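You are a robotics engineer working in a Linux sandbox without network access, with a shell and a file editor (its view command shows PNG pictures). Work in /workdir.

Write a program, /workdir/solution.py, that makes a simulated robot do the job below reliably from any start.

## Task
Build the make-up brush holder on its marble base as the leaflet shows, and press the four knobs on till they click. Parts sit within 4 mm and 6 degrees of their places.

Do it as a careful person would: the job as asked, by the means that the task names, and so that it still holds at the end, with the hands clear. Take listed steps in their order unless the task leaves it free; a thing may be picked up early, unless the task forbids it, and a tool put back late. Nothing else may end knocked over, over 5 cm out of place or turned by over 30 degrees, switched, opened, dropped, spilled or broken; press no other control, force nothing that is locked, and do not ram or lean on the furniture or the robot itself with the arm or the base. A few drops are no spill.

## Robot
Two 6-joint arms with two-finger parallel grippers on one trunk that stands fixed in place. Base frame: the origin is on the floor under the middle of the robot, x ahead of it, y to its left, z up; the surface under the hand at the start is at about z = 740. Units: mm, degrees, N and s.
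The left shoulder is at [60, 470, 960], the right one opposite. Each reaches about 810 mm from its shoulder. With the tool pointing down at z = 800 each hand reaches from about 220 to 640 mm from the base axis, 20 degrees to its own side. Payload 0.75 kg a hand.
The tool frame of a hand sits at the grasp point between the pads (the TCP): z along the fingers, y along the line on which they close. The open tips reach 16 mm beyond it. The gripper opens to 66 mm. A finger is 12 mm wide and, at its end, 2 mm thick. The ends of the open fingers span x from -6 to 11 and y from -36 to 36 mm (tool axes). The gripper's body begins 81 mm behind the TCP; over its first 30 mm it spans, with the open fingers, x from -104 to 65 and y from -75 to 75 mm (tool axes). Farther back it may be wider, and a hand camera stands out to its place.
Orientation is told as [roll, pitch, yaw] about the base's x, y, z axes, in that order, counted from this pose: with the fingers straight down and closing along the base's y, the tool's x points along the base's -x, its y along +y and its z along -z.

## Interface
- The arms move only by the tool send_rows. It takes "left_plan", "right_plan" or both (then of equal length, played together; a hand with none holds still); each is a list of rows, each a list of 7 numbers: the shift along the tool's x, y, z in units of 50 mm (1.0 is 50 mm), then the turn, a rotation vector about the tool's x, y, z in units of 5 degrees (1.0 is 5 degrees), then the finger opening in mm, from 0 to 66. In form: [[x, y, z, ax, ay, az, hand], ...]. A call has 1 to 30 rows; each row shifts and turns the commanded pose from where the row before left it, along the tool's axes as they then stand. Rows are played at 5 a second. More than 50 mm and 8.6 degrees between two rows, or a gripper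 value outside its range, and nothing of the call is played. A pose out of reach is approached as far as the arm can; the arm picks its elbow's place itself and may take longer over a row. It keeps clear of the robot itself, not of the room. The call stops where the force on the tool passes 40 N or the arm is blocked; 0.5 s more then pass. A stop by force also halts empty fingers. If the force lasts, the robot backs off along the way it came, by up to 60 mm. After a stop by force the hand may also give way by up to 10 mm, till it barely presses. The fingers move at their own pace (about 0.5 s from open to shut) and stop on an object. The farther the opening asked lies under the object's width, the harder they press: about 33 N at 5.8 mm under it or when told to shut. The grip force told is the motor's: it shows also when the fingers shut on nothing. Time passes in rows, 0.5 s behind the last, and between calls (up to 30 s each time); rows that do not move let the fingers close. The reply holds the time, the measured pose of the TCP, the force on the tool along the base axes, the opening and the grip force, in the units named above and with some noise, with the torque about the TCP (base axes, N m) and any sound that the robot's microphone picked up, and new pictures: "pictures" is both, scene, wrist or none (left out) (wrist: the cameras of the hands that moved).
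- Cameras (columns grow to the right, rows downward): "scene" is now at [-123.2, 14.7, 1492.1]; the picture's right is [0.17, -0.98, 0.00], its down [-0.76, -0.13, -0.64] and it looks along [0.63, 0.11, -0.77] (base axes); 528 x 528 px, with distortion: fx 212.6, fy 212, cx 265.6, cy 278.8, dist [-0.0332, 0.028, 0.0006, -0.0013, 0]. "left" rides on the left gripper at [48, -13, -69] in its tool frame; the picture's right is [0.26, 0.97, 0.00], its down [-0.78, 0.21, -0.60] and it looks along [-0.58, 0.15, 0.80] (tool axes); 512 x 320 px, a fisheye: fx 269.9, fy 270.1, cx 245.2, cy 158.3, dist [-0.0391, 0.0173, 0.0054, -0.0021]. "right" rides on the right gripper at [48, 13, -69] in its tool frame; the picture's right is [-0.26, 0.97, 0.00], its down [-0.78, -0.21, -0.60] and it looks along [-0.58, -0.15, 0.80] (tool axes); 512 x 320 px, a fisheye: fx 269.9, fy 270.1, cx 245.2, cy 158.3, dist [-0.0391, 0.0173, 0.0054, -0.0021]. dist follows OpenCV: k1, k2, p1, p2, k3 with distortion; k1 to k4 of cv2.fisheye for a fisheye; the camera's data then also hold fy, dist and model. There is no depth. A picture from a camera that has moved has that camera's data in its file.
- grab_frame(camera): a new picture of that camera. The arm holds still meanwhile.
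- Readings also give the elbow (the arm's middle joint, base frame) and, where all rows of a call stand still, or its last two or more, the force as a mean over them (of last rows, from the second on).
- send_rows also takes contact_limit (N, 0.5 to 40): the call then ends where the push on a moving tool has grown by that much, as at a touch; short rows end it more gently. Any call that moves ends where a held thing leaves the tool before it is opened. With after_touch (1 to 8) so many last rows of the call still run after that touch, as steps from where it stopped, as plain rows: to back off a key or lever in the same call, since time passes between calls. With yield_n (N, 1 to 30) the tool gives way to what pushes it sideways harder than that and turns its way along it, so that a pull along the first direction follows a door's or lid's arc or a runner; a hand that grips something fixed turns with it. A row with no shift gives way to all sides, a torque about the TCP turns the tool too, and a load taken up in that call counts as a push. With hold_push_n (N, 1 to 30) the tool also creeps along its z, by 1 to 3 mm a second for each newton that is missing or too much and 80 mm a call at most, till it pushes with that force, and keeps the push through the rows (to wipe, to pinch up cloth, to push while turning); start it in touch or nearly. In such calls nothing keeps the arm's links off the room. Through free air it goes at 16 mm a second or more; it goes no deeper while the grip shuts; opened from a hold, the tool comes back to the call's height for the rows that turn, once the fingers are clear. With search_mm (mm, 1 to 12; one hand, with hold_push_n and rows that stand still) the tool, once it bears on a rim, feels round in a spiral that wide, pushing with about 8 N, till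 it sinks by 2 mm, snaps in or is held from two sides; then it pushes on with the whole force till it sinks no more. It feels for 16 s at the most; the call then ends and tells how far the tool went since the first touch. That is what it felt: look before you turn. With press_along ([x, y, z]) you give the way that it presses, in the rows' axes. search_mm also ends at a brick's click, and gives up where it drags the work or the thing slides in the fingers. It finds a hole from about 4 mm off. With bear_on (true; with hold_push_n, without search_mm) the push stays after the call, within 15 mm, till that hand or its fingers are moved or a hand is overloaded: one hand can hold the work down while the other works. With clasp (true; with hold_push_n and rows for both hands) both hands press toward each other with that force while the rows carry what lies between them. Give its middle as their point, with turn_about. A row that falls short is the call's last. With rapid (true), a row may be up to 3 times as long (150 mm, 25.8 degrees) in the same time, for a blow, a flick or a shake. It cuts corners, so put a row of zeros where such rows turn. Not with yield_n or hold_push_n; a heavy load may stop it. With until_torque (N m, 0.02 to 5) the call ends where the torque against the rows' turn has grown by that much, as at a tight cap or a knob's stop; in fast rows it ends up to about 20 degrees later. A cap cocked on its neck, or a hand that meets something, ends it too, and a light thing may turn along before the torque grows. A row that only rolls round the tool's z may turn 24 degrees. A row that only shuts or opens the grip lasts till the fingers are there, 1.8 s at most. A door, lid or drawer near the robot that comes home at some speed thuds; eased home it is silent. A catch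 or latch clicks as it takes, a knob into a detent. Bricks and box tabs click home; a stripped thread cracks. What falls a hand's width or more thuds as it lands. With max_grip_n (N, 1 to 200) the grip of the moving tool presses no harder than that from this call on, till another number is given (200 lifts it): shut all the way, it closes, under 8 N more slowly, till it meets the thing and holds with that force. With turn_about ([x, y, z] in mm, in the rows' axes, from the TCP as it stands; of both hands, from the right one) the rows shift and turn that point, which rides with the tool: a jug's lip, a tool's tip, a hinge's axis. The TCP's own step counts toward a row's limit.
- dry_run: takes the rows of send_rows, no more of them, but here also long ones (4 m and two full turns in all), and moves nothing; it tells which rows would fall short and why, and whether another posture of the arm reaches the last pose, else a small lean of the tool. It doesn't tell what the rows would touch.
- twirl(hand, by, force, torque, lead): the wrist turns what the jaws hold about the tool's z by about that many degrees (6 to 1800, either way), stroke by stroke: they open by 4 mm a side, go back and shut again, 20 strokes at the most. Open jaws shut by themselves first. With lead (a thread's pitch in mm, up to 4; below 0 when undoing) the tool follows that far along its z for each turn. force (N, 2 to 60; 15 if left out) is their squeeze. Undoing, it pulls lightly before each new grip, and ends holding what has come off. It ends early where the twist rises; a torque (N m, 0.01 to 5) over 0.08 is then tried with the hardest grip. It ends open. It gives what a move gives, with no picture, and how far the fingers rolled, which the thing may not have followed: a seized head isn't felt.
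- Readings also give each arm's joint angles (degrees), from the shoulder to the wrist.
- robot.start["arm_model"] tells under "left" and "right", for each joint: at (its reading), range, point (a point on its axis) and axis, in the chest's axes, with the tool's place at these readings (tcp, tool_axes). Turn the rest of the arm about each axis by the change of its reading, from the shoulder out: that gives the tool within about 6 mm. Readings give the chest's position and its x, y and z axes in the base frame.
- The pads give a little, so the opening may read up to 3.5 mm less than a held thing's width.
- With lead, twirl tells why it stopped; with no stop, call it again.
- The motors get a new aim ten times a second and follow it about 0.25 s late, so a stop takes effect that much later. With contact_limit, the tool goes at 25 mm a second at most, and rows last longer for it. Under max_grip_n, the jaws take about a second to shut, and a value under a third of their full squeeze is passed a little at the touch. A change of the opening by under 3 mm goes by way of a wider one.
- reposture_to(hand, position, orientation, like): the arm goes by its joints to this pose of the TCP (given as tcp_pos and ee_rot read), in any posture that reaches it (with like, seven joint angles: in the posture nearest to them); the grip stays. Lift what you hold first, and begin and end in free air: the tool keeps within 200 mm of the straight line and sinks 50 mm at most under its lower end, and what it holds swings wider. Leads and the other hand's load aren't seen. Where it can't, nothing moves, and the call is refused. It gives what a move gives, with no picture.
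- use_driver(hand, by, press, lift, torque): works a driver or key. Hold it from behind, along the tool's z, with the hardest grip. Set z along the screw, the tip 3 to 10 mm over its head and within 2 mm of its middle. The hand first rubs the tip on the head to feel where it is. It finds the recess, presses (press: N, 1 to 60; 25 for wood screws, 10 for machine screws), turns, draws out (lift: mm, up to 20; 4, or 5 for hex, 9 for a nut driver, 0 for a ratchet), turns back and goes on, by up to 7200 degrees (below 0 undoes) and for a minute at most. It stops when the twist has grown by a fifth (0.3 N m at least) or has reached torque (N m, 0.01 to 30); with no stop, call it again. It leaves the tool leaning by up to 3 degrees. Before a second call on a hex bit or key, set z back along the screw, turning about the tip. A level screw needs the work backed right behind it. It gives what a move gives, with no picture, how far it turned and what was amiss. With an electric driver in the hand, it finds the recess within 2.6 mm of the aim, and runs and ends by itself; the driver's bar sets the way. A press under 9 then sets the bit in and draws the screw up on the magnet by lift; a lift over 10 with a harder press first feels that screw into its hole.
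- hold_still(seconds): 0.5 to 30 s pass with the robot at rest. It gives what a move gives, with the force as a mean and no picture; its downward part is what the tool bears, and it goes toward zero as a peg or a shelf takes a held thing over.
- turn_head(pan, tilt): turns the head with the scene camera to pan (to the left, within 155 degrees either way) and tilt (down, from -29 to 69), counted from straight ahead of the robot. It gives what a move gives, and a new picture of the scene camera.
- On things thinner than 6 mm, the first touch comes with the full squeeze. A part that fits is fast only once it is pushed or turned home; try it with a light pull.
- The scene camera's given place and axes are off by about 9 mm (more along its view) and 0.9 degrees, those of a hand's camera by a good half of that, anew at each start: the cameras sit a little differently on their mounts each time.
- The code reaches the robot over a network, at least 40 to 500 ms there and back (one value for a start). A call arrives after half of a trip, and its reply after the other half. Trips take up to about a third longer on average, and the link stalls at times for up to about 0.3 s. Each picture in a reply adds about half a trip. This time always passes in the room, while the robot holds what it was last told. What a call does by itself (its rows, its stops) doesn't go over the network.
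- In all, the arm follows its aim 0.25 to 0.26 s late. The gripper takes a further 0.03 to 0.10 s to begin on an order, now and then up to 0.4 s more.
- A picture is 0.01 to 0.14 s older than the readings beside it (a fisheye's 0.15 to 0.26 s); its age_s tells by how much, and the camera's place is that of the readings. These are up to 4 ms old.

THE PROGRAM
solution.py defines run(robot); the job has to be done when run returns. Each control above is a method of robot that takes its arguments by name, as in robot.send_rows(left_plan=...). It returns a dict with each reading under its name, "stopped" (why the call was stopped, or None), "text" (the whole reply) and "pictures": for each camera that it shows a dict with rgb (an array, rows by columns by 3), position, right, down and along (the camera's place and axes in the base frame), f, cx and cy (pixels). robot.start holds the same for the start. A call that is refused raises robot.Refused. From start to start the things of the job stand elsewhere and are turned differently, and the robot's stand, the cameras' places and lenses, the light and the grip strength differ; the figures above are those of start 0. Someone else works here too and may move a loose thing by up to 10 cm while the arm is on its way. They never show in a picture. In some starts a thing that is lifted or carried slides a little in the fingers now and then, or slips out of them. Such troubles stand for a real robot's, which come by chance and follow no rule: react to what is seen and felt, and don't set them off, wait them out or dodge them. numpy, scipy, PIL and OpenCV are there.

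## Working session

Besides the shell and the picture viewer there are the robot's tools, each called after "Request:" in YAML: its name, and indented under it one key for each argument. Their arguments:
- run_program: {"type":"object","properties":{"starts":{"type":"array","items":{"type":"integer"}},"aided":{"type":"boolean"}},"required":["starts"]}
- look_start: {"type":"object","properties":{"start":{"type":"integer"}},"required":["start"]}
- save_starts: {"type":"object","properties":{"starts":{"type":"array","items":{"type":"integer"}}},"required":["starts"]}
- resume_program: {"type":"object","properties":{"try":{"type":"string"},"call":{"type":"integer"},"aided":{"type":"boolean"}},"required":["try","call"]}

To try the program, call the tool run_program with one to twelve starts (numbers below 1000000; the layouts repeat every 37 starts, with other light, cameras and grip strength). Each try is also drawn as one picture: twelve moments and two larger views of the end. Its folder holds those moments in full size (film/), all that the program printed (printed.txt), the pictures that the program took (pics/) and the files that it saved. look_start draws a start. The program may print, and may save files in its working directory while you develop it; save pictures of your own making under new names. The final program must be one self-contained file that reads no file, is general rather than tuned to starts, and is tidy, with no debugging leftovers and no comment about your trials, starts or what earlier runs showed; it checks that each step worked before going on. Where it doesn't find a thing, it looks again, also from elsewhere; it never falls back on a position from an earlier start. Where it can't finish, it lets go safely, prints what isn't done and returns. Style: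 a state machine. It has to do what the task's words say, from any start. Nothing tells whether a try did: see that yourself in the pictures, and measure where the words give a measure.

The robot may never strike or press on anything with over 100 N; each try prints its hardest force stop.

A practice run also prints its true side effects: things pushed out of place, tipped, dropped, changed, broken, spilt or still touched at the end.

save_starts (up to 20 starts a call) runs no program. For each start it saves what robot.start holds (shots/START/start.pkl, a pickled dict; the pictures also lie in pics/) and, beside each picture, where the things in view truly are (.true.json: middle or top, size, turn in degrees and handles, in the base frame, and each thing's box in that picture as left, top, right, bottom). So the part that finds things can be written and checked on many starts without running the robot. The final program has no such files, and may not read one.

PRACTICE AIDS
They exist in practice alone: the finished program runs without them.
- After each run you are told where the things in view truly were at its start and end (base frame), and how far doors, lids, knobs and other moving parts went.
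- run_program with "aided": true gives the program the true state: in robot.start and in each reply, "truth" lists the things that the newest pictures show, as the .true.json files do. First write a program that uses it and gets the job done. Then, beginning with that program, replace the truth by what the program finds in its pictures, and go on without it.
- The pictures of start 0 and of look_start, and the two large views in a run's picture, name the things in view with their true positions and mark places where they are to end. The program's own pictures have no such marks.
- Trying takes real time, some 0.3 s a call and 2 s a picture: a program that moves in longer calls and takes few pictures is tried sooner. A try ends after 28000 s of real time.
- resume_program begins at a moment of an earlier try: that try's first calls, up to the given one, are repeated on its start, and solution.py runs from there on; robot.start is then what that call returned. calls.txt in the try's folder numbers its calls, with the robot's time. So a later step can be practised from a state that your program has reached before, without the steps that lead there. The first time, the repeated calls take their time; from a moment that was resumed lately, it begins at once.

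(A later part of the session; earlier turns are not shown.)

```bash
cd /workdir; cat src/g_fit.py
```

```text
# ---------------------------------------------------------------- seating a part

REST_LEAN = 19.0  # how far the white divider can lean in its groove
RAMP = 30.0  # how far the teal divider is tilted to catch it
BASE_DOUBTS = [(k, k, 0, 0, 0, k) for k in (0.3, 2.5, 7.0)]
LEAN_DOUBTS = [(0.1, 0.1, 0.1, 0.5, 0.5, 0.2), (0.3, 0.3, 0.5, 2.0, 2.0, 0.6)]
SEAT_DOUBTS = {WHITE: [(0.2, 0.2, 0.2, k, 0.1, 0.2) for k in (1.0, 5.0)],
               FRAME: [(k, k, 0.3 * k, 0.2 * k, 0.2 * k, 0.4 * k) for k in (0.5, 2.5)],
               KNOB: [(k, k, k, 0, 0, 0) for k in (0.6, 2.0)]}


def confirm_base(views, base):
    if not confirm(views, base, BASE_DOUBTS, need=0.42):
        raise Gone(base)


def confirm_seated(views, part):
    """Finds how a part stands in its seat; the white divider alone can lean far to either side."""
    shifts = [frame(R=turn([lean, 0, 0])) for lean in (-22, 22)] if part.kind is WHITE else []
    return confirm(views, part, SEAT_DOUBTS.get(part.kind, LEAN_DOUBTS), shifts=shifts)


def corner_pose(corner, tilt, inset, height):
    """A part tilted so that the given corner is lowest, and drawn back from that corner's walls."""
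    sign = np.sign(corner[:2])
    return frame((*(-sign * inset), height)) @ about(corner, (-sign[1] * tilt[1], sign[0] * tilt[0], 0))


def stray(attempt):
    """After the first attempts, each aims a little beside the place where the seat was seen."""
    return (attempt > 1) * 1.3 * np.array([np.cos(2.4 * attempt), np.sin(2.4 * attempt), 0])


class Fitter:
    """Brings the part in a hand into its seat. Poses are those of the part, in the seat's frame."""

    def __init__(self, hand, base, seat, mates, sights):
        self.hand, self.base, self.seat, self.mates, self.sights = hand, base, seat, mates, sights
        self.rig, self.part, self.kind, self.watcher = hand.rig, hand.load, hand.load.kind, hand.rig.other(hand)
        self.attempts = 0

    def world(self):
        return self.base.pose() @ self.seat

    def tool(self, X):
        return self.world() @ X @ inverse(self.part.local)

    def pose(self, body=None):
        return inverse(self.world()) @ (body or self.part).pose()

    def height(self, point=(0, 0, 0)):
        return apply(self.pose(), point)[2]

    def over(self, mate, height):
        """The place on the seat's floor under a point of a mate's axis."""
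        return apply(self.pose(mate), (0, 0, height)) * (1, 1, 0)

    def held_end(self):
        return np.sign(inverse(self.part.local)[0, 3])

    def engaged(self):
        return norm(self.pose()[:2, 3]) < 45 and self.height() < self.kind.entry + 20

    def towards_arm(self, axis):
        """1 if this axis of the seat points to the arm's shoulder, else -1."""
        return 1 if apply(inverse(self.world()), self.hand.chain.shoulder)[axis] > 0 else -1

    def seated(self):
        X, boxes = self.pose(), np.array(self.part.shape.boxes)
        foot = apply(X, corners_of(boxes[:, 0].min(0), boxes[:, 1].max(0) * (1, 1, 0)))
        return foot[:, 2].max() < self.kind.slack and norm(X[:2, 3]) < 4 and lean_of(X) < 6

    def watch(self, shun=None):
        """Sets the other hand to see the seat from the side that this hand's camera cannot judge."""
        poses = [self.tool(raised(self.kind.entry + 12)), self.tool(np.eye(4))]
        if self.kind is TEAL:
            poses.append(self.tool(astride(white_lean(self), 85, RAMP * np.sign(white_lean(self)), 0)))

        def merit(eye):
            across = abs(unit((eye - self.world()[:3, 3])[:2]) @ unit(poses[1][:2, 1]))
            return -2 * abs(across - 0.8) - (0 if shun is None else 4 * (norm(eye - shun) < 70))

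        go_look(self.watcher, apply(self.world(), self.sights), 160, 38, poses, merit)

    def look(self, slide=0.3):
        """Finds the base, the part in the fingers and its mates with both hands' cameras."""
        views = self.rig.look(self.watcher, self.hand)
        confirm_base(views, self.base)
        slides = [(k, 0.1, k, 0.2, k + 0.2, 0.2) for k in (slide, 3.0, 8.0)]
        if confirm(views, self.part, slides, self.hand.pose()) is False:
            raise Gone(self.part)
        for mate in self.mates:
            if confirm_seated(views, mate) is False and self.kind is TEAL and self.height() > 70:
                raise Gone(mate)

    def hover(self, X, point=(0, 0, 0), slack=0.8):
        self.hand.glide(self.tool(X), step=8)
        self.hand.settle(self.tool(X), apply(self.part.local, point), (slack, 1.2), tries=4)

    def press(self, *poses, step=1.5, push=(0, 0, 0)):
        self.hand.glide(*map(self.tool, poses), step=step, push=self.world()[:3, :3] @ push, free=False)

    def trace(self, poses):
        """Goes through the poses, one a row."""
        self.hand.play([self.hand.angles(self.tool(X)) for X in poses], free=False)

    def lift(self, height):
        self.press(raised(height - self.height()) @ self.pose(), step=4)

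    def drag(self, X, corner, way, depth):
        """Pushes a corner that rests on a rim ever harder towards its place in pose X. True if it dropped in."""
        rim = self.height(corner)
        X = raised(rim - depth - apply(X, corner)[2]) @ X
        for force in (0.5, 1.1, 1.8, 2.6):
            self.press(X, step=9, push=force * unit(way))
            if self.height(corner) < rim - 1.6:
                return True
            if (apply(self.pose(), corner) - apply(X, corner)) @ unit(way) > 2.5:
                break
        return False

    def find_slot(self, slot, corner, tilt, inset, aside):
        """Rests the low corner of a rolled plate beside a slot and draws it across. True if it dropped in."""
        def pose(offset, height):
            return slot @ corner_pose(corner, (tilt, 8), np.array([inset, offset]), height)

        self.hover(pose(aside, 2.5), corner, 1.0)
        self.press(pose(aside, -2))
        return self.drag(pose(0, 0), corner, corner[1] * slot[:3, 1], 3.2)


def seat_white(f, attempt):
    """One end goes into the groove and slides home; then the other end comes down."""
    end = np.array([38.5 * f.held_end(), 0, 0])
    if f.height() < GROOVE_DEPTH + 2:
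        f.lift(GROOVE_DEPTH + 6)
    if not f.find_slot(raised(GROOVE_DEPTH), end + (0, PLATE_HALF * (-1) ** attempt, 0), 4, 3, 2.3 + attempt // 2 % 2):
        return False
    f.press(corner_pose(end, (4, 0), -1, -0.5), corner_pose(end, (0, 0), -1, -2), step=2, push=0.6 * unit(end))
    f.press(raised(-3))
    return True


def lean_white(f):
    """The white divider cannot stand by itself: it is leant as far as its groove allows, so that it does not topple."""
    way = -f.towards_arm(1)
    f.press(frame(R=turn([way * (REST_LEAN - 3), 0, 0])) @ raised(-2), step=4)
    return frame(R=turn([way * REST_LEAN, 0, 0]))


def white_lean(f):
    return np.degrees(np.arcsin(f.over(f.mates[0], 80)[0] / 80))


def astride(lean, height, tilt, aside, off=0.0):
    """The teal divider, tilted, with the mouth of its slot at a height on a leaning white one."""
    return frame(R=turn([0, lean, 0])) @ frame((off, aside, height), turn([0, tilt - lean, 0]))


def catch_white(f, attempt):
    """The tilted lower edge is a ramp along which the white divider's top slides into the slot. True if it did."""
    way, aside = np.sign(white_lean(f)), 5.0 * f.towards_arm(1)
    off = -way * (2.0, 0.7, 3.0)[attempt % 3]
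    f.hover(astride(white_lean(f), 87, way * RAMP, 2.6 * aside, off), slack=3.7)
    f.look()
    f.hover(astride(white_lean(f), 84, way * RAMP, 2.6 * aside, off), slack=0.7)
    f.press(astride(white_lean(f), 78.5, way * RAMP, 2.6 * aside, off))
    f.press(astride(way * 5, 77, way * RAMP, aside), step=2)
    f.press(astride(way * 5, 75, way * 5, aside), step=5)
    caught = norm(f.pose()[[0, 2], 3]) < 77.7
    lean = 0 if caught else way * REST_LEAN
    if caught:
        f.press(astride(way * 3, 66, way * 3, aside), astride(0, 44, 0, aside), step=3)
    else:
        f.press(astride(lean, 78.5, lean, aside), astride(lean, 87, lean, aside), step=2)
    white, = f.mates
    white.put(f.base, f.seat @ frame(R=turn([0, lean, 0])) @ inverse(f.seat) @ white.seat, SEAT_DOUBTS[WHITE][0])
    return caught


def seat_teal(f, attempt):
    """Its slot takes the white divider by the top edge and stands it up; then the slots meet, and down it goes."""
    if f.height() > 60:
        if not catch_white(f, attempt):
            return False
        f.look()
    if f.height() > 37:
        if not f.find_slot(raised(40), np.array([0, -PLATE_HALF * f.towards_arm(1), 40]), 0, 0, 1.8 + attempt % 3):
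            return False
        f.press(raised(32), step=2)
        f.press(raised(9), step=3)
    end = np.array([38.5 * f.held_end(), 0, 0])
    for swing in (0, 1.5, 2.5):
        def pose(inset, height, tilt, k):
            return frame(yaw=swing * np.sin(0.75 * k)) @ corner_pose(end, (tilt, 0), inset, height)

        f.press(pose(0.5, GROOVE_DEPTH + 1, 1, 0))
        steps = np.linspace(0, 1, 14 if swing else 5)[1:]
        f.trace([pose(0.5, 4 - 5 * t, 1, 17 * t) for t in steps] + [pose(-0.5, -1 - 2 * t, 1 - t, 17 * t) for t in steps])
        f.press(raised(-4))
        if f.seated():
            return True
    return False


def seat_post(f, attempt):
    """The lowest corner goes in first and slides into the socket's corner; then the post is stood up."""
    wrist = unit(apply(inverse(f.world()), backed(f.hand.pose(), Chain.HAND)[:3, 3])[:2])
    things = f.rig.obstacles(f.part)

    def merit(corner):
        T = f.tool(corner_pose(corner, (6, 6), 0, SOCKET_DEPTH))
        return corner[:2] @ wrist + 2 * min(ease(f.hand, T), 8) + 3 * min(room(f.hand, T, f.hand.width, things), 4)

    corner = sorted(square(POST_HALF, 0, (POST_HALF,)), key=merit, reverse=True)[attempt % 3 == 2]

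    def pose(inset, height, tilt=6):
        return frame(stray(attempt)) @ corner_pose(corner, (tilt, tilt), inset, SOCKET_DEPTH + height)

    if f.height() < SOCKET_DEPTH + 2:
        f.lift(SOCKET_DEPTH + 5)
    f.hover(pose(3.2, 3), corner, 1.0)
    f.press(pose(3.2, -3.5))
    if not f.drag(pose(-0.5, 0), corner, corner, 4) and f.height(corner) > SOCKET_DEPTH - 3.5:
        return False
    f.press(pose(-1.2, -8, 3), step=2, push=0.6 * unit(corner))
    f.press(raised(3), raised(-2.5), step=2)
    return True


def seat_pane(f, attempt):
    """One corner goes into a post's groove, then the other; then the pane slides down."""
    end = np.array([39.5 * f.held_end(), 0, 0])

    def tops():
        return sorted((f.over(post, POST_BODY) for post in f.mates), key=lambda top: top[0])

    def mouth():
        first, second = tops()
        return frame((first + second) / 2 + POST_TOP * UP, yaw=bearing(second - first))

    def pose(inset, height, tilt, yaw=0.0):
        return mouth() @ about(end, (0, 0, yaw)) @ corner_pose(end, (tilt, 0), inset, height)

    if f.height() < POST_TOP + 3:
        f.lift(POST_TOP + 6)
    if f.height() > POST_TOP + 12:
        f.hover(pose(0.3, 21, 0), end, 1.0)
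        f.hover(pose(0.7, 3, 3), end, 1.0)
        f.look()
    if attempt % 3 < 2:
        f.hover(pose(0.7, 2.5, 3), end, 0.5)
        f.press(pose(0.7, -4.5, 3))
    else:
        f.find_slot(mouth(), end + (0, PLATE_HALF * (-1) ** attempt, 0), 3, 0.7, 1.8)
    if f.height(end) > POST_TOP - 1.8:
        return False
    for yaw in (0, 0.7, -0.7):
        f.press(pose(-0.6, -4, 3, yaw), pose(-0.6, -6.5, 0, yaw), step=1)
        if f.height() < POST_TOP - 3:
            break
        f.press(pose(0, -4, 4.5))
    else:
        return False
    f.press(raised(62), step=3)
    f.look()
    if norm(np.subtract(*tops())) > 2 * PITCH + 2.6:
        return False
    for height in (44, 26, 10, -3):
        f.press(raised(height), step=4.5)
        if f.height() > max(height, 0) + 5:
            return False
    return True


def slip_over(f, pins, attempt):
    """Lowers a part with holes onto pins whose middle is given by a function. True if it went on."""
    entry = f.kind.entry
    if f.height() < entry + 2:
        f.lift(entry + 4)
    if not attempt:
        f.hover(frame(pins() + (entry + 3) * UP), slack=1.2)
        f.look()
    middle = pins() + stray(attempt)
    f.hover(frame(middle + (entry + 3) * UP), slack=0.7)
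    f.press(frame(middle + (entry - 7) * UP))
    if f.height() > entry - 4:
        f.trace([frame(middle + (k / 9 * np.cos(k), k / 9 * np.sin(k), entry - 7)) for k in range(19)])
    if f.height() > entry - 4:
        return False
    f.press(frame(pins() - 3 * UP), step=2)
    return True


def seat_frame(f, attempt):
    return slip_over(f, lambda: np.mean([f.over(post, POST_HEIGHT) for post in f.mates], 0), attempt)


def clicked(rig):
    return rig.sounds.rfind("snap") > rig.sounds.rfind("pop")


def seat_knob(f, attempt):
    """The knob goes over the pin that stands out of the frame, and is pressed till it clicks."""
    def pin():
        holes = apply(f.pose(f.mates[0]), square(PITCH, 0, (PITCH,))) * (1, 1, 0)
        return min(holes, key=norm)

    if clicked(f.rig) or slip_over(f, pin, attempt):
        for force in (3, 6, 10, 15):
            if not clicked(f.rig):
                f.press(frame(pin() - 3 * UP), push=-force * UP)
    return clicked(f.rig)


ROUTINES = {WHITE: seat_white, TEAL: seat_teal, POST: seat_post, PANE: seat_pane, FRAME: seat_frame, KNOB: seat_knob}
```

```bash
cd /workdir; cat src/h_job.py; cat tmp/dbg.py tmp/ck.py tmp/s.py tmp/sub.py
```

```text
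# ---------------------------------------------------------------- where the base should stand

def strain(rig, places):
    """How hard the arms find it to reach all seats of a base at these places (x, y, yaw)."""
    terms = []
    for hand, askew_cost, limit, scale in ((rig.left, -0.8, 490, 25), (rig.right, 1.1, 610, 40)):
        x, y = (places[:, :2] - hand.chain.shoulder[:2]).T
        askew = abs(wrap(places[:, 2] - np.degrees(np.arctan2(y, x)), 90))
        terms.append(np.maximum(np.hypot(x, y) + askew_cost * askew - limit, 0) / scale)
    return np.hypot(*terms)


def inset_in(outline, points):
    """How far the points lie inside a convex outline that runs anticlockwise."""
    along = unit(np.roll(outline, -1, 0) - outline)
    inward = np.c_[-along[:, 1], along[:, 0]]
    return (points @ inward.T - (outline * inward).sum(1)).min(-1)


def off_path(points, start, ends):
    """The distances of points from the lines that lead from a start to each end."""
    way = ends - start
    t = np.clip((points - start) @ way.T / (np.square(way).sum(1) + 1e-9), 0, 1)
    return np.linalg.norm(points[:, None] - start - t[..., None] * way, axis=-1)


def plan_slide(rig, base, goal):
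    """The hand and the grasp, on a free socket's wall, with which the base can be slid to the goal."""
    things, options = rig.obstacles(base), []
    path = [base.pose(), *between(base.pose(), goal, 50, 15)]
    for hand, (cost, grasp) in itertools.product(rig.hands, BASE.grasps):
        spare = min(15, *(ease(hand, T @ grasp) for T in path))
        trailing = norm((path[0] @ grasp)[:2, 3] - goal[:2, 3]) - norm(path[0][:2, 3] - goal[:2, 3])
        if spare > 1:
            options.append((cost - spare + 0.15 * trailing, len(options), hand, grasp))
    for _, _, hand, grasp in sorted(options)[:20]:
        if min(room(hand, backed(T @ grasp, back), 18, things) for T in path for back in (0, 40)) > 4:
            return hand, grasp
    return None


def base_goals(rig, base, table, knobs):
    """Poses to which the base can be slid, better than its own and best first, with the knobs in the way."""
    here = np.r_[base.place()[:2], yaw_of(base.pose())]
    places = np.array(list(itertools.product(range(250, 560, 10), range(-30, 230, 10), here[2] + np.arange(-28, 29, 7))))
    spots = np.reshape([knob.place()[:2] for knob in knobs], (-1, 2))
    in_way = off_path(spots, here[:2], places[:, :2]) < 105
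    cost = (strain(rig, places) ** 2 + np.linalg.norm(places[:, :2] - here[:2], axis=1) / 300
            + abs(places[:, 2] - here[2]) / 100 + 0.5 * in_way.sum(0))
    cost[inset_in(table, places[:, :2]) < 72] = np.inf
    fixtures = [thing for thing in rig.obstacles() if not isinstance(thing, Part)]
    rim = square(BASE_HALF, -12, np.linspace(-60, 45, 8))
    needed = min(10.0, clearance(apply(base.pose(), rim), fixtures) - 1)
    for k in np.argsort(cost)[:(cost < strain(rig, here[None])[0] ** 2 - 0.3).sum()]:
        goal = frame((*places[k, :2], base.place()[2]), yaw=places[k, 2])
        if all(clearance(apply(T, rim), fixtures, 12) >= needed for T in between(base.pose(), goal, 20, 7)[::-1]):
            yield goal, [knob for knob, near in zip(knobs, in_way[:, k]) if near]


# ---------------------------------------------------------------- the job

ORDER = [WHITE, TEAL] + [POST] * 4 + [PANE] * 4 + [FRAME] + [KNOB] * 4
SURVEY = [("left", 280, 330, 0), ("left", 280, 110, 0), ("right", 280, -330, 0), ("right", 280, -110, 0),
          ("right", 390, -220, 0), ("right", 390, -430, 0), ("right", 330, -60, 30), ("left", 390, 220, 0),
          ("left", 330, 60, -30), ("left", 390, 430, 0), ("right", 250, -220, -40), ("right", 420, -130, 50)]


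class Build:
    """The job as a state machine: each state is a method that returns the next state."""

    MOST_ATTEMPTS, MOST_SETBACKS = 14, 7

    def __init__(self, robot):
        self.rig = rig = Rig(robot)
        self.base, self.leaflet = Part(rig, BASE), rig.add("leaflet", leaflet_shape())
        self.rack, self.board = rig.add("rack", RACK), rig.add("board", BOARD)
        self.parts = [Part(rig, kind) for kind in ORDER]
        for slot, plate in enumerate(self.of(TEAL) + self.of(WHITE) + self.of(PANE)):
            plate.stow(self.rack, frame((0, 40 * slot, 13)), [1.2, 0.7, 0.3, 1.5, 0.1, 0.5])
        for y, post in zip((84, 28, -28, -84), self.of(POST)):
            post.stow(self.board, frame((0, y, 12)), [0.4, 0.4, 0.3, 0.3, 0.3, 1.0])
        self.of(FRAME)[0].stow(self.board, frame((-100, 55, 21)), [1.0, 1.0, 0.3, 0.1, 0.1, 1.0])
        self.table, self.leaflet_score = np.zeros((0, 2)), 0.5
        self.part = self.hand = self.fitter = self.trouble = None
        self.slides = self.setbacks = 0

    def run(self):
        state = self.wake
        while state:
            try:
                state = state()
            except (Trouble, self.rig.robot.Refused) as trouble:
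                self.trouble, self.setbacks = trouble, self.setbacks + 1
                if state == self.finish:
                    state = self.report
                elif state == self.give_up:
                    state = self.finish
                else:
                    state = self.recover if self.setbacks <= self.MOST_SETBACKS else self.give_up

    # What is known

    def of(self, kind):
        return [part for part in self.parts if part.kind is kind]

    def built(self, kind):
        return [part for part in self.of(kind) if part.seat is not None]

    def loose(self, kind):
        return [part for part in self.of(kind) if part.seat is None and part.found()]

    def due(self):
        """The sort of part that the leaflet asks for next."""
        return next((part.kind for part in self.parts if part.seat is None), None)

    def members(self, holder):
        return [part for part in self.parts if part.parent is holder and part.placed]

    def vacancy(self, kind, hand):
        """The next seat for a part (as poses in the base's frame), its mates and the points to watch."""
        posts = self.built(POST)
        if kind is WHITE:
            return [frame(-GROOVE_DEPTH * UP, yaw=yaw) for yaw in QUARTERS], [], [(-37, 0, 6), (37, 0, 6), (0, 0, 40)]
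        if kind is TEAL:
            white, = self.built(WHITE)
            return [white.seat @ frame(yaw=yaw) for yaw in (90, 270)], [white], [(0, 0, z) for z in (6, 40, 80)]
        if kind is FRAME:
            return [frame(POST_TOP * UP, yaw=yaw) for yaw in QUARTERS], posts, square(PITCH, 18, (PITCH,))
        free = [place for place in square(PITCH, 0, (0 if kind is PANE else PITCH,))
                if all(norm(part.seat[:2, 3] - place[:2]) > 9 for part in self.built(kind))]
        place = max(free, key=lambda place: norm(apply(self.base.pose(), place) - hand.chain.shoulder))
        if kind is POST:
            return [frame(place - SOCKET_DEPTH * UP, yaw=yaw) for yaw in QUARTERS], [], [(0, 0, 13), (0, 0, 32)]
        if kind is PANE:
            mates = [post for post in posts if norm(post.seat[:2, 3] - place[:2]) < 50]
            return [frame(place, yaw=bearing(place) + yaw) for yaw in (90, 270)], mates, [(-38, 0, 85), (38, 0, 85)]
        top = place + (POST_TOP + FRAME_HEIGHT + 1) * UP
        return [frame(top, yaw=yaw) for yaw in range(0, 360, 20)], self.built(FRAME), [(0, 0, 8), (0, 0, 25)]

    # Looking round

    def take_in(self, hand):
        """Notes all that the hand's camera shows of the table and of the things not yet found."""
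        if not hand.calibrated:
            self.rig.calibrate(hand)
        view, = self.rig.look(hand)
        colours = Colours(view, self.rig.woods)
        for holder in (self.base, self.board, self.rack):
            edged = [body for body in (holder, *self.members(holder)) if len(body.shape.rows)]
            if edged and holder.placed:
                view.fit(edged, need=0.45, least=12)
            elif edged:
                locate(colours, holder, self.members(holder), BASE_HEIGHT * (holder is self.base))
        dots = self.leaflet.shape.dots + (0, 0, TABLE_Z, 0, 0)
        for place in colours.spot(dots, lambda places: abs(places[:, 2]) < 50, self.leaflet_score)[:1]:
            self.leaflet.put(None, frame((*place[:2], TABLE_Z), yaw=place[2]), np.zeros(6))
            self.leaflet_score = colours.score(dots, place[None])[0]
        bare = np.r_[self.table, colours.table()].astype(np.float32)
        self.table = cv2.convexHull(bare)[:, 0].astype(float) if len(bare) else self.table
        self.note_knobs(colours)

    def note_knobs(self, colours):
        taken = [knob for knob in self.of(KNOB) if knob.parent is not None]
        for xy in colours.knobs(KNOB.shape):
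            on_board = self.board.placed and clearance(np.array([(*xy, TABLE_Z + 4)]), [self.board]) < 0
            place = np.array([*xy, TABLE_Z + 9 * on_board])
            others = [thing for thing in self.rig.obstacles() if thing not in self.of(KNOB) or thing in taken]
            free = [knob for knob in self.of(KNOB) if knob not in taken]
            apart = [norm(knob.place() - place) if knob.placed else 32 for knob in free]
            if free and min(apart) <= 32 and not blocked(colours.view.camera.place(), place[None] + 14 * UP, others)[0]:
                taken.append(free[int(np.argmin(apart))])
                taken[-1].put(None, frame(place), [8, 8, 0.5, 0, 0, 0])

    def missing(self):
        """What has to be found before the job can go on."""
        wanted = [self.base] + [part for part in self.parts if part.seat is None and part.kind is not KNOB]
        return [part for part in wanted if not part.found()] or (self.due() is KNOB and not self.loose(KNOB))

    def refind(self, thing):
        """Looks down on the place of a thing that may have been moved."""
        place, yaw = thing.place(), yaw_of(thing.pose())
        hand = min((hand for hand in self.rig.hands if not hand.load), key=lambda hand: norm(hand.chain.shoulder - place))
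        members = self.members(thing)
        middle = np.mean([body.place() for body in members or [thing]], 0)
        go_look(hand, middle + 20 * UP, 300, 58)
        view, = self.rig.look(hand)
        colours = Colours(view, self.rig.woods)
        if thing in self.of(KNOB):
            thing.placed = False
            self.note_knobs(colours)
        else:
            def near(places):
                return (np.linalg.norm(places[:, :2] - place[:2], axis=1) < 170) & (abs(wrap(places[:, 2] - yaw)) < 44)

            thing.placed = bool(locate(colours, thing, members, BASE_HEIGHT * (thing is self.base), near))
            if thing is self.base:
                self.note_knobs(colours)

    # The states

    def wake(self):
        for hand in self.rig.hands:
            hand.jump(rest_pose(hand))
        return self.survey

    def survey(self):
        """Looks over the table, and from further places while something is missing."""
        for number, (side, x, y, heading) in enumerate(SURVEY):
            if not self.missing() and (number > 3 or self.part):
                return self.place_base
            hand = getattr(self.rig, side)
            hand.opening = 66.0
            travel(hand, frame((x, y, TABLE_Z + 280), hand_axes(heading)))
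            self.take_in(hand)
        if self.missing():
            raise Trouble("a part was not found")
        return self.place_base

    def place_base(self):
        """Slides the base to where both arms reach all of it, unless it stands well enough."""
        rig, base = self.rig, self.base
        if strain(rig, np.array([[*base.place()[:2], yaw_of(base.pose())]]))[0] < 0.9 or self.slides > 5:
            return self.fetch
        for goal, knobs in itertools.islice(base_goals(rig, base, self.table, self.loose(KNOB)), 25):
            plan = plan_slide(rig, base, goal)
            if plan:
                self.slides += 1
                if knobs:
                    self.move_knob(knobs[0], goal)
                else:
                    self.slide_base(*plan, goal)
                return self.survey
        return self.fetch

    def slide_base(self, hand, grasp, goal):
        base = self.part = self.base
        self.hand = hand
        reach_for(hand, base, grasp, 18.0, 15)
        close_on(hand, base)
        base.join(hand.tool)
        hand.glide(goal @ inverse(base.local), step=7, free=False)
        self.leave_base()
        self.refind(base)

    def leave_base(self):
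        T = self.base.pose()
        self.base.put(None, frame((*T[:2, 3], TABLE_Z + BASE_HEIGHT), yaw=yaw_of(T)), [5, 5, 0.4, 0.15, 0.15, 6])
        let_go(self.hand)

    def move_knob(self, knob, goal):
        """Stands a knob on a free spot in easy reach, off the base's way to the goal."""
        rig, spots = self.rig, TABLE_CELLS[::2, ::2].reshape(-1, 3)
        spots = spots[(inset_in(self.table, spots[:, :2]) > 30)
                      & (off_path(spots[:, :2], self.base.place()[:2], goal[None, :2, 3])[:, 0] > 145)]
        reach = np.min([np.linalg.norm((spots - hand.chain.shoulder)[:, :2], axis=1) for hand in rig.hands], 0)
        cost = np.maximum(abs(reach - 470) - 80, 0) + 0.25 * np.linalg.norm(spots - knob.place(), axis=1)
        free = [spot for spot in spots[np.argsort(cost)] if clearance(spot[None], rig.obstacles(knob), 60) > 42]
        for spot in distinct(np.reshape(free, (-1, 3)), 45.0, 25):
            seats = [frame(spot, yaw=yaw) for yaw in range(0, 360, 40)]
            plans = [(*plan_move(hand, knob, seats), hand) for hand in rig.hands]
            _, grasp, index, hand = max(plans, key=lambda plan: plan[0])
            if grasp is not None:
                self.part, self.hand, self.fitter = knob, hand, None
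                pick(hand, knob, grasp)
                return set_down(hand, seats[index])
        raise Trouble("no free spot for a knob")

    def best_plan(self, part):
        """The score, hand and grasp that suit the part and its seat best, and what is known of that seat."""
        plans = []
        for hand in self.rig.hands:
            seats, mates, sights = self.vacancy(part.kind, hand)
            score, grasp, index = plan_move(hand, part, [self.base.pose() @ seat for seat in seats])
            plans.append((score, part, hand, grasp, seats[index or 0], mates, sights))
        return max(plans, key=lambda plan: plan[0])

    def fetch(self):
        """Picks up a part of the sort that is due; of the knobs, the one that is hardest to reach."""
        kind, self.fitter = self.due(), None
        if kind is None:
            return self.inspect
        plans = map(self.best_plan, sorted(self.loose(kind), key=lambda part: part.parent is not self.base))
        if kind is KNOB:
            plan = min(plans, key=lambda plan: plan[0])
        else:
            plan = next((plan for plan in plans if plan[3] is not None), None)
        if plan is None:
            raise Trouble(f"the {kind.name} or its seat is out of reach")
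        _, self.part, self.hand, grasp, *target = plan
        if grasp is None:
            self.setbacks += 1
            self.move_knob(self.part, self.base.pose())
            return self.fetch if self.setbacks <= self.MOST_SETBACKS else self.give_up
        pick(self.hand, self.part, grasp)
        self.fitter = Fitter(self.hand, self.base, *target)
        self.rig.sounds = ""
        self.fitter.watch()
        return self.carry

    def carry(self):
        f = self.fitter
        if not f.engaged():
            travel(f.hand, f.tool(raised(f.kind.entry + 12)))
        f.look(slide=2.0)
        return self.seat

    def seat(self):
        """Makes one attempt to seat the part, and looks at what came of it."""
        f = self.fitter
        if f.attempts >= self.MOST_ATTEMPTS:
            self.trouble = f"the {f.kind.name} would not go in"
            return self.give_up
        f.attempts += 1
        home = ROUTINES[f.kind](f, f.attempts - 1)
        f.look(slide=0.8)
        return self.release if (home if f.kind is KNOB else f.seated() and (home or f.kind is not WHITE)) else self.seat

    def release(self):
        f = self.fitter
        resting = f.seat @ lean_white(f) if f.kind is WHITE else f.seat
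        f.part.seat = f.seat
        f.part.put(self.base, resting, SEAT_DOUBTS.get(f.kind, LEAN_DOUBTS)[0 if f.kind is WHITE else -1])
        let_go(f.hand)
        return self.check

    def check(self):
        """Sees that the part has stayed in its seat."""
        f = self.fitter
        f.hand.grip(66.0, 2)
        views = self.rig.look(f.watcher, f.hand)
        confirm_base(views, self.base)
        if confirm_seated(views, f.part) is False:
            raise Gone(f.part)
        if f.kind is TEAL:
            confirm_seated(views, f.mates[0])
        self.setbacks, self.fitter = 0, None
        return self.survey

    def recover(self):
        """After a setback: keeps what is still held, and finds the things concerned again."""
        hand, part, f = self.hand, self.part, self.fitter
        if hand and hand.load is self.base:
            self.leave_base()
        elif hand and hand.load and hand.holds(part.kind):
            if f is None:
                set_down(hand, frame((*part.place()[:2], TABLE_Z))) if part.home is None else self.put_back()
                return self.survey
            if getattr(self.trouble, "thing", None) is self.base:
                self.refind(self.base)
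                self.base.placed = True
            f.watch(shun=f.watcher.camera.place())
            return self.carry
        elif hand and hand.load:
            part.put(*part.home) if part.home else part.put(None, frame((*part.place()[:2], TABLE_Z)), np.zeros(6))
            let_go(hand)
        for hand in self.rig.hands:
            if room(hand, hand.pose(), hand.width, self.rig.obstacles()) < 15:
                let_go(hand)
        if part and part.placed:
            self.refind(part.parent or part)
        self.fitter = None
        return self.survey

    def put_back(self):
        holder, local, _ = self.part.home
        set_down(self.hand, holder.pose() @ local)
        self.part.put(*self.part.home)

    def inspect(self):
        return self.finish

    def give_up(self):
        """Puts a part that is still held back where it came from."""
        hand, f = self.hand, self.fitter
        if hand and hand.load is self.base:
            self.leave_base()
        elif hand and hand.load:
            if f and f.engaged():
                f.lift(f.kind.entry + 12)
            self.put_back() if self.part.home else set_down(hand, shifted(self.base.pose(), (-100, 0, -BASE_HEIGHT)))
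        return self.finish

    def finish(self):
        for hand in self.rig.hands:
            hand.opening = 66.0 if hand.load is None else hand.opening
            rest(hand)
        return self.report

    def report(self):
        left = [part.name for part in self.parts if part.seat is None]
        print(f"Not done ({self.trouble}): " + ", ".join(left) if left else "The holder is built.")


def run(robot):
    Build(robot).run()
import pickle,time,sys,types,io,os,traceback
np.set_printoptions(precision=1,suppress=True,linewidth=200)
LOG=[];ROBOT=[None];CALL0=[0];DRY=[0];NV=[0]
_F=open('log.txt','w')
def note(*a):print(*a,file=_F,flush=True)
def ncall():return CALL0[0]+len(LOG)+DRY[0]
def now():return '[%d %.0fs]'%(ncall(),LOG[-1]['reply']['t'] if LOG else 0)
_call=Rig.call
def _logged(self,name,**a):
    r=_call(self,name,**a)
    LOG.append(dict(n=ncall()+1,name=name,args=a,reply={k:v for k,v in r.items() if k!='pictures'},aim={h.side:h.aim for h in self.hands},pose={h.side:h.pose() for h in self.hands}))
    if r.get('heard') or r['stopped']:note(now(),'HEARD',r.get('heard'),'STOP',r['stopped'])
    for h in self.hands:
        if h.load and r[h.side+'_gripper_force']<12:note(now(),'WEAK',h.load.name,r[h.side+'_gripper_force'],h.width,h.pose()[:3,3])
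    return r
Rig.call=_logged
class _P(pickle.Pickler):
    def persistent_id(self,o):
        if o is ROBOT[0]:return 'robot'
        if isinstance(o,type) and o.__module__==__name__:return 'c:'+o.__name__
        if isinstance(o,Kind):return 'c:'+[k for k in('BASE','WHITE','TEAL','POST','PANE','FRAME','KNOB') if globals()[k] is o][0]
        if isinstance(o,BaseException):return 's:'+str(o)
class _U(pickle.Unpickler):
    def persistent_load(self,i):return ROBOT[0] if i=='robot' else i[2:] if i[0]=='s' else globals()[i[2:]]
def checkpoint(obj,name):
    _P(open('ck_%04d.pkl'%ncall(),'wb')).dump((obj,name,ncall(),NV[0]))
def restore(path):
    obj,name,CALL0[0],NV[0]=_U(open(path,'rb')).load();return obj,name
_can=Hand.can_play
def _cp(self,a):
    DRY[0]+=1;ok=_can(self,a)
    if not ok:note('  dry run refused',self.side,self.chain.forward(a[-1])[:3,3])
    return ok
Hand.can_play=_cp
def variant(tag):
    os.makedirs('/tmp/var',exist_ok=True)
    for k in range(99):
        try:os.mkdir('/tmp/var/%s_%d'%(tag,k));return k
        except FileExistsError:pass
def draw(view,s=2):
    im=cv2.resize(view.pic['rgb'][...,::-1].copy(),None,fx=s,fy=s,interpolation=cv2.INTER_CUBIC)
    if view.fitted:
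        uv,n,c,share,sl=view.edges(view.fitted)
        for p,sh in zip(uv,share):cv2.circle(im,tuple(int(v) for v in ((p+.5)*s-.5)*16),10,(0,255,0) if sh>0.04 else (255,128,0),-1,cv2.LINE_AA,4)
    cv2.imwrite('v%03d.jpg'%view.nv,im[::-1,::-1])
_look=Rig.look
def _llook(self,*hands):
    vs=_look(self,*hands)
    for v,h in zip(vs,hands):v.nv=NV[0];NV[0]+=1;v.who=h.side[0];v.fitted=[];draw(v)
    return vs
Rig.look=_llook
FITS=[];SEEN=[]
_fit=View.fit
def _lfit(self,bodies,*a,**k):
    ok=_fit(self,bodies,*a,**k)
    if bodies[0].name=='tool':note('calib',ok,'%.2f'%self.support);return ok
    self.fitted+=[b for b in bodies if b not in self.fitted]
    FITS.append('%s%s%.2f/%d'%(self.who,':' if ok else '!',self.support,self.exposed));return ok
View.fit=_lfit
_confirm=confirm
def confirm(views,body,*a,**k):
    FITS.clear();r=_confirm(views,body,*a,**k)
    SEEN.append('%s %s %s;'%(body.name.split()[0][:5],{True:'',False:'ABSENT',None:'hid'}[r],' '.join(FITS)));SEEN[0]=SEEN[0] if SEEN[0][0]=='v' else 'v%d '%views[0].nv+SEEN[0]
    for v in views:draw(v)
    return r
def flush():
    if SEEN:note('      ',*SEEN);SEEN.clear()
_locate=locate
def locate(c,body,*a,**k):
    FITS.clear();r=_locate(c,body,*a,**k);draw(c.view);flush();note('   locate v%d'%c.view.nv,body.name,r,*FITS,*((body.place(),round(yaw_of(body.pose()))) if r else ()));return r
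def foff(f,p=(0,0,0)):return np.r_[apply(f.pose(),p)-p,turn_of(f.pose()[:3,:3])].round(1)
def logged(cls,name,after):
    old=getattr(cls,name)
    def new(self,*a,**k):
        r=old(self,*a,**k);flush();note(now(),name,*after(self,r,a));return r
    setattr(cls,name,new)
def spread(b,o):
    A=adjoint(inverse(b.pose()))@(b.slope()-o.slope());return np.sqrt(np.maximum(np.diag(A@b.belief.cov@A.T),0))
for _n in('look','hover','press','trace'):logged(Fitter,_n,lambda f,r,a,n=_n:(foff(f),)+((spread(f.part,f.base)[:3],*[twist_of(inverse(m.seat)@m.local) for m in f.mates[:2]]) if n=='look' else ()))
logged(Build,'note_knobs',lambda b,r,a:[k.place()[:2].round() for k in b.loose(KNOB)])
logged(Build,'slide_base',lambda b,r,a:(a[0].side,'goal',a[2][:2,3],round(yaw_of(a[2]))))
logged(Build,'move_knob',lambda b,r,a:(a[0].place(),))
_pick=pick
def pick(hand,part,g):
    note(now(),'pick',part.name,hand.side,part.place(),'tilt',round(lean_of(g@frame(R=DOWN))));_pick(hand,part,g);flush()
def wrap_state(name):
    old=getattr(Build,name)
    def new(self):
        flush();note(now(),'==',name,*([self.fitter.kind.name,self.fitter.attempts] if name in('seat','release') else []))
        if name in('fetch','carry','recover','place_base'):checkpoint(self,name)
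        try:r=old(self)
        except Exception as e:flush();note(now(),'TROUBLE',repr(e));raise
        if name=='check':flush();note('   left at',twist_of(inverse(self.part.seat)@self.part.local))
        return r
    setattr(Build,name,new)
for _n in STATES if 'STATES' in globals() else ('wake','survey','place_base','fetch','carry','seat','release','check','recover','inspect','give_up','finish','rescue'):
    if hasattr(Build,_n):wrap_state(_n)
RESUME=None
def run(robot):
    ROBOT[0]=robot
    try:
        if RESUME:
            b,name=restore(RESUME);b.wake=getattr(b,name)
            for h in b.rig.hands:h.read(robot.start)
        else:b=Build(robot)
        b.run()
    except Exception:flush();note(traceback.format_exc()[-900:]);print('CRASH')
    finally:pickle.dump(LOG,open('log.pkl','wb'));note(now(),'END cpu %.0f'%time.process_time())
import sys,os,glob,pickle;sys.path.insert(0,'/workdir')
os.chdir('/workdir/tmp')
import solution as S
from solution import *
class Fake:
    Refused=type('Refused',(Exception,),{})
    def dry_run(self,**k):return {'text':'every row is in reach'}
S.ROBOT[0]=Fake()
def load(run,n):
    fs=sorted(glob.glob(f'/workdir/runs/{run}/ck_*.pkl'));f=[f for f in fs if int(f[-8:-4])<=n][-1]
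    b,name=S.restore(f);print(f[-11:],name);return b
import json
def replay(b,run,n):
    """sets the hands' readings to those of call n and returns views of that call's pictures"""
    L={e['n']:e for e in pickle.load(open(f'/workdir/runs/{run}/log.pkl','rb'))}
    for h in b.rig.hands:h.read(L[n]['reply'])
    vs=[];num=sorted({int(os.path.basename(f).split('_')[0]) for f in glob.glob(f'/workdir/runs/{run}/pics/*.png')})[1:]
    n=num[[k for k in L if L[k]['args'].get('pictures')=='wrist'].index(n)]
    for h in b.rig.hands:
        p=f'/workdir/runs/{run}/pics/{n:03d}_{h.side}'
        if os.path.exists(p+'.png'):
            pic=json.load(open(p+'.json'));pic['rgb']=cv2.imread(p+'.png')[...,::-1].copy()
            v=View(pic,h.camera,b.rig.obstacles(),b.rig.hulls(h));v.nv=900+len(vs);v.who=h.side[0];v.fitted=[];vs.append(v)
    return vs
def zoom(v,body,name,half=40,s=10):
    c=v.pixels(apply(body.pose(),body.shape.cloud().mean(0)));x0,y0=(c-half).astype(int)
    im=np.pad(v.pic['rgb'][...,::-1],((half*2,)*2,(half*2,)*2,(0,0)))[y0+2*half:y0+4*half,x0+2*half:x0+4*half]
    im=cv2.resize(im.copy(),None,fx=s,fy=s,interpolation=cv2.INTER_CUBIC)
    uv,n,cn,share,sl=v.edges([body]);off,mer=v.peaks(uv,n,cn,4)
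    for p,nn,o,m in zip(uv,n,off,mer):
        P=lambda q:tuple(int(a) for a in (q-(x0,y0)+.5)*s)
        cv2.circle(im,P(p),2,(0,255,0),-1)
        for oo,mm in zip(o,m):
            if mm>0.15:cv2.circle(im,P(p+nn*oo),2,(0,0,255) if mm>.5 else (255,0,0),-1)
    cv2.imwrite(name,im[::-1,::-1])
import sys,re,glob
# one line per run: attempts per part, troubles
for d in sorted(glob.glob('runs/%s_start*'%sys.argv[1]),key=lambda s:int(s.split('start')[1])):
    out=[];last=None
    for l in open(d+'/log.txt'):
        t=re.match(r'\[(\d+) (\d+)s\] (.*)',l)
        if l.startswith('VARIANT'):out.append(l.strip())
        if 'Traceback' in l or 'Error' in l:out.append('CRASH '+l.strip()[:80])
        if not t:continue
        n,s,r=t.groups();o=None
        if r.startswith('== release'):w=r.split();o={'white':'W','teal':'T','post':'P','pink':'p','top':'F','knob':'K'}[w[2]]+w[-1]
        elif r.startswith('TROUBLE'):o='<%s>'%r[17:-2].replace('the ','')[:44]
        elif r.startswith('WEAK'):o='WEAK'
        elif r.startswith('HEARD') and 'snap' not in r:o=r[:60]
        elif r.startswith('slide_base'):o='slide'
        elif r.startswith('move_knob'):o='mk'
        elif r.startswith('== rescue'):o='rescue'
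        elif r.startswith('END'):o='END %ss'%s
        if o and o==last and o[0] in '<W' and len(o)>3:out[-1]+='+'
        elif o:out.append(o+('@'+n if o[0] in '<H' or o=='WEAK' else ''));last=o
    print(d[5:],' '.join(out))
def sub(path,a,b):
    path='/workdir/'+path;s=open(path).read();assert s.count(a)>=1,(path,a);open(path,'w').write(s.replace(a,b,1))
def cut(path,a,b,new):
    path='/workdir/'+path;s=open(path).read();i=s.index(a);j=s.index(b,i) if b else len(s);open(path,'w').write(s[:i]+new+s[j:])
```

```bash
cd /workdir; python tmp/s.py 019; grep -n "" runs/019_start3/log.txt | awk -F'[][ ]' '$2>=440 && $2<=520 || /^[0-9]+: /' | awk '/\[44[0-9] /{f=1} /\[50[0-9] /{f=0} f' | cut -c1-220 | head -50
```

```text
019_start0 mk slide W1 T1 P2 P2 P1 P1 p1 p2 p1 p1 F1 <no free spot for a knob>@408 K1 K1 K1 K1 END 781s
019_start1 slide W1 T1 P3 P5 P3 P3 p1 p1 p1 p1 F1 K1 < knob is not where it should be>@497 K1 < marble base is not where it should be>@545 K1 K1 END 932s
019_start2 mk slide W1 T1 P2 P1 P2 P1 p1 p1 p1 p1 F1 K1 K1 K1 K1 END 792s
019_start3 mk slide W1 T1 P1 P1 P5 P1 p1 p1 p1 p1 F1 < knob is not where it should be>@551+ HEARD None STOP stopped in row 3 (right hand): the force on @587 <right arm was stopped: stopped in row 3 (rig>@587 END 928s
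019_start4 mk slide W4 T1 P1 P1 P2 P4 p1 p2 p1 p1 F1 K1 K1 K1 K1 END 826s
019_start6 slide slide slide slide slide W1 T1 P1 <post slipped>@191 < post is not where it should be>@206++++++ END 423s
019_start7 slide W1 T1 P3 P1 P1 P1 p1 p1 p1 p1 F1 K1 < knob is not where it should be>@439 K1 < knob is not where it should be>@471 K1 K1 END 852s
019_start8 mk slide W1 T1 P5 P1 P1 P1 p1 p1 p1 p1 F1 < knob is not where it should be>@444 K1 K1 K1 K1 END 904s
019_start9 slide W2 T1 P1 P1 P2 P1 p1 p1 p1 p1 F1 < knob is not where it should be>@392 <no free spot for a knob>@395 K1 K1 < knob is not where it should be>@460 K2 K1 END 859s
019_start10 < marble base is not where it should be>@21 W2 T1 P13 P1 P3 P2 p1 p1 p1 p1 F1 K1 K2 < knob is not where it should be>@627 K1 K1 END 943s
019_start11 slide W1 T1 P1 P2 P4 P1 p5 p1 p1 p1 F1 < knob is not where it should be>@469 K1 K1 < knob is not where it should be>@532 K1 K1 END 933s
019_start19 W1 T1 P2 P3 P2 P1 p5 p1 p1 p1 F1 K1 K1 K1 K1 END 830s
340:[440 677s] hover [-0.6 -0.1 20.   0.1 -0.2 -0.1]
341:[441 679s] press [-0.6 -0.2 10.4  0.2 -0.2 -0. ]
342:[442 681s] press [ 0.4 -0.1  1.1  0.2 -0.5  0. ]
343:       v123 marbl  l:0.75/18 r:0.54/5; top  l:0.74/46 r:0.70/25; post  l:0.74/20 r!0.00/2; post  l:0.58/7 r!0.00/2 l:0.58/7 r!0.00/2; post  l:0.54/6 r!0.00/1 l:0.55/6 r!0.00/1; post  l:0.57/5 r!0.00/0 l:0.58/5 r!0.00
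344:[443 682s] look [ 0.6  0.1  1.1 -0.  -0.4 -0.1] [0.2 0.3 0.2] [-0.2  0.3  0.1  0.1 -0.2 -0.2] [ 0.1  0.3  0.3  0.2 -0.4  0.3]
345:[443 682s] == release top frame 1
346:[446 687s] == check
347:       v125 marbl  l:0.76/18 r!0.37/10 l:0.76/18 r!0.37/10 l:0.76/18 r!0.37/10; top  l:0.75/52 r:0.76/32;
348:   left at [ 0.6 -0.2  0.5  0.   0.  -0.1]
349:[448 689s] == survey
350:[448 689s] == place_base
351:[448 689s] == fetch
352:[448 689s] pick knob right [571.8 -42.6 740. ] tilt 32
353:       v127 knob  r:0.55/8; knob  r:0.53/8;
354:[458 708s] == carry
355:       v129 marbl  l:0.74/18 r!0.00/0; knob  l!0.00/0 r:0.40/5 l!0.00/0 r:0.40/5 l!0.00/0 r:0.40/5; top  l:0.78/24 r:0.62/21;
356:[461 713s] look [ 0.6 -3.9 24.1 -0.6  0.1 -0.5] [1.  0.8 0.5] [ 0.3 -0.6  0.5  0.1 -0.  -0.1]
357:[461 713s] == seat knob 0
358:[464 717s] hover [ 1.3 -0.5 13.   0.2 -0.2 -0.1]
359:       v131 marbl  l:0.76/18 r!0.00/0; knob  l!0.00/0 r:0.39/5 l!0.00/0 r!0.38/5 l!0.00/0 r!0.36/5; top  l:0.76/21 r:0.62/22;
360:[465 718s] look [ 1.5 -0.6 12.9  0.2 -0.2 -0. ] [0.8 0.7 0.5] [ 0.4 -0.5  0.5  0.  -0.  -0.1]
361:[466 719s] hover [ 0.9 -0.4 14.1  0.   0.   0.1]
362:[467 721s] press [ 2.9  1.  10.   0.7 -0.7  0.1]
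363:[468 726s] trace [ 4.7  0.3  9.8  0.5 -0.7  0. ]
364:       v133 marbl  l:0.72/18 r!0.00/0; knob  l!0.00/0 r:0.37/6 l!0.00/0 r!0.37/6 l!0.00/0 r!0.37/6; top  l:0.74/18 r:0.61/21;
365:[469 727s] look [ 4.5 -0.1 10.1  0.6 -0.8 -0. ] [0.8 0.7 0.5] [ 1.1 -0.8  0.7  0.2 -0.  -0.3]
366:[469 727s] == seat knob 1
367:[470 728s] press [ 4.9 -0.6 14.4  0.5 -0.9  0.1]
368:[475 732s] hover [ 1.2  0.3 12.9 -0.  -0.2  0.4]
369:[476 735s] press [ 2.5  1.2 10.   0.4 -0.3 -0.1]
370:[477 739s] trace [ 4.5  1.1 10.3  0.6 -0.7  0. ]
371:       v135 marbl  l:0.71/18 r!0.00/0; knob  l!0.00/0 r:0.36/6 l!0.00/0 r!0.35/6 l!0.00/0 r!0.35/6; top  l:0.76/17 r:0.62/21;
372:[478 740s] look [ 4.6  0.7 10.4  0.7 -0.9 -0.1] [0.8 0.7 0.5] [ 1.1 -0.8  0.7  0.2  0.  -0.4]
373:[478 740s] == seat knob 2
374:[479 741s] press [ 6.1  1.2 15.1  0.6 -1.1 -0.2]
375:[484 746s] hover [ 2.5 -0.9 16.6  0.2 -0.2  0. ]
376:[485 749s] press [ 4.1 -0.6  9.8  0.3 -0.8  0.1]
377:[486 754s] trace [ 6.  -0.9 10.2  0.6 -0.9  0.2]
378:       v137 marbl  l:0.70/18 r!0.00/0; knob  l!0.00/0 r:0.38/6 l!0.00/0 r!0.37/6 l!0.00/0 r!0.30/6; top  l:0.75/18 r:0.61/21;
379:[487 754s] look [ 6.4 -0.8 10.1  0.9 -1.   0.3] [0.8 0.7 0.5] [ 1.9 -0.9  0.7  0.2  0.  -0.5]
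380:[487 754s] == seat knob 3
381:[488 756s] press [ 6.6 -0.9 14.   0.7 -1.   0.3]
382:[493 761s] hover [ 2.2  0.5 12.4 -0.1  0.3  0.1]
383:[494 763s] press [ 4.4  1.  10.1  0.3 -0.4 -0.1]
384:[495 767s] trace [ 7.5  1.7 10.2  0.5 -1.   0.2]
385:       v139 marbl  l:0.68/18 r!0.00/0; knob  l!0.00/0 r:0.39/6 l!0.00/0 r!0.38/5 l!0.00/0 r!0.33/6; top  l:0.74/18 r:0.61/20;
386:[496 768s] look [ 7.7  1.3 10.3  0.4 -0.7  0.3] [0.8 0.7 0.5] [ 2.2 -0.7  0.7  0.2 -0.  -0.5]
387:[496 768s] == seat knob 4
388:[497 770s] press [ 9.   1.6 14.6  0.3 -0.8  0.2]
389:[499 772s] hover [ 1.7 -1.  12.9  0.  -0.  -0.1]
```

```bash
cd /workdir; cat dev/mont.py; python dev/mont.py tmp/m.png 2 0.75 runs/019_start3/v128.jpg runs/019_start3/v130.jpg runs/019_start3/v131.jpg runs/019_start3/v132.jpg
```

```text
import sys,cv2,numpy as np
def mont(ims,cols,out):
    h=max(i.shape[0] for i in ims);w=max(i.shape[1] for i in ims)
    rows=(len(ims)+cols-1)//cols
    M=np.zeros((rows*h,cols*w,3),np.uint8)
    for k,i in enumerate(ims):
        r,c=divmod(k,cols);M[r*h:r*h+i.shape[0],c*w:c*w+i.shape[1]]=i
    cv2.imwrite(out,M)
if __name__=='__main__':
    out=sys.argv[1];cols=int(sys.argv[2]);s=float(sys.argv[3])
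    ims=[]
    for f in sys.argv[4:]:
        i=cv2.imread(f);i=cv2.resize(i,None,fx=s,fy=s,interpolation=cv2.INTER_CUBIC if s>=1 else cv2.INTER_AREA)
        cv2.putText(i,'/'.join(f.split('/')[-3:])[-34:],(3,14),0,0.45,(0,255,255),1);ims.append(i)
    mont(ims,cols,out)
```

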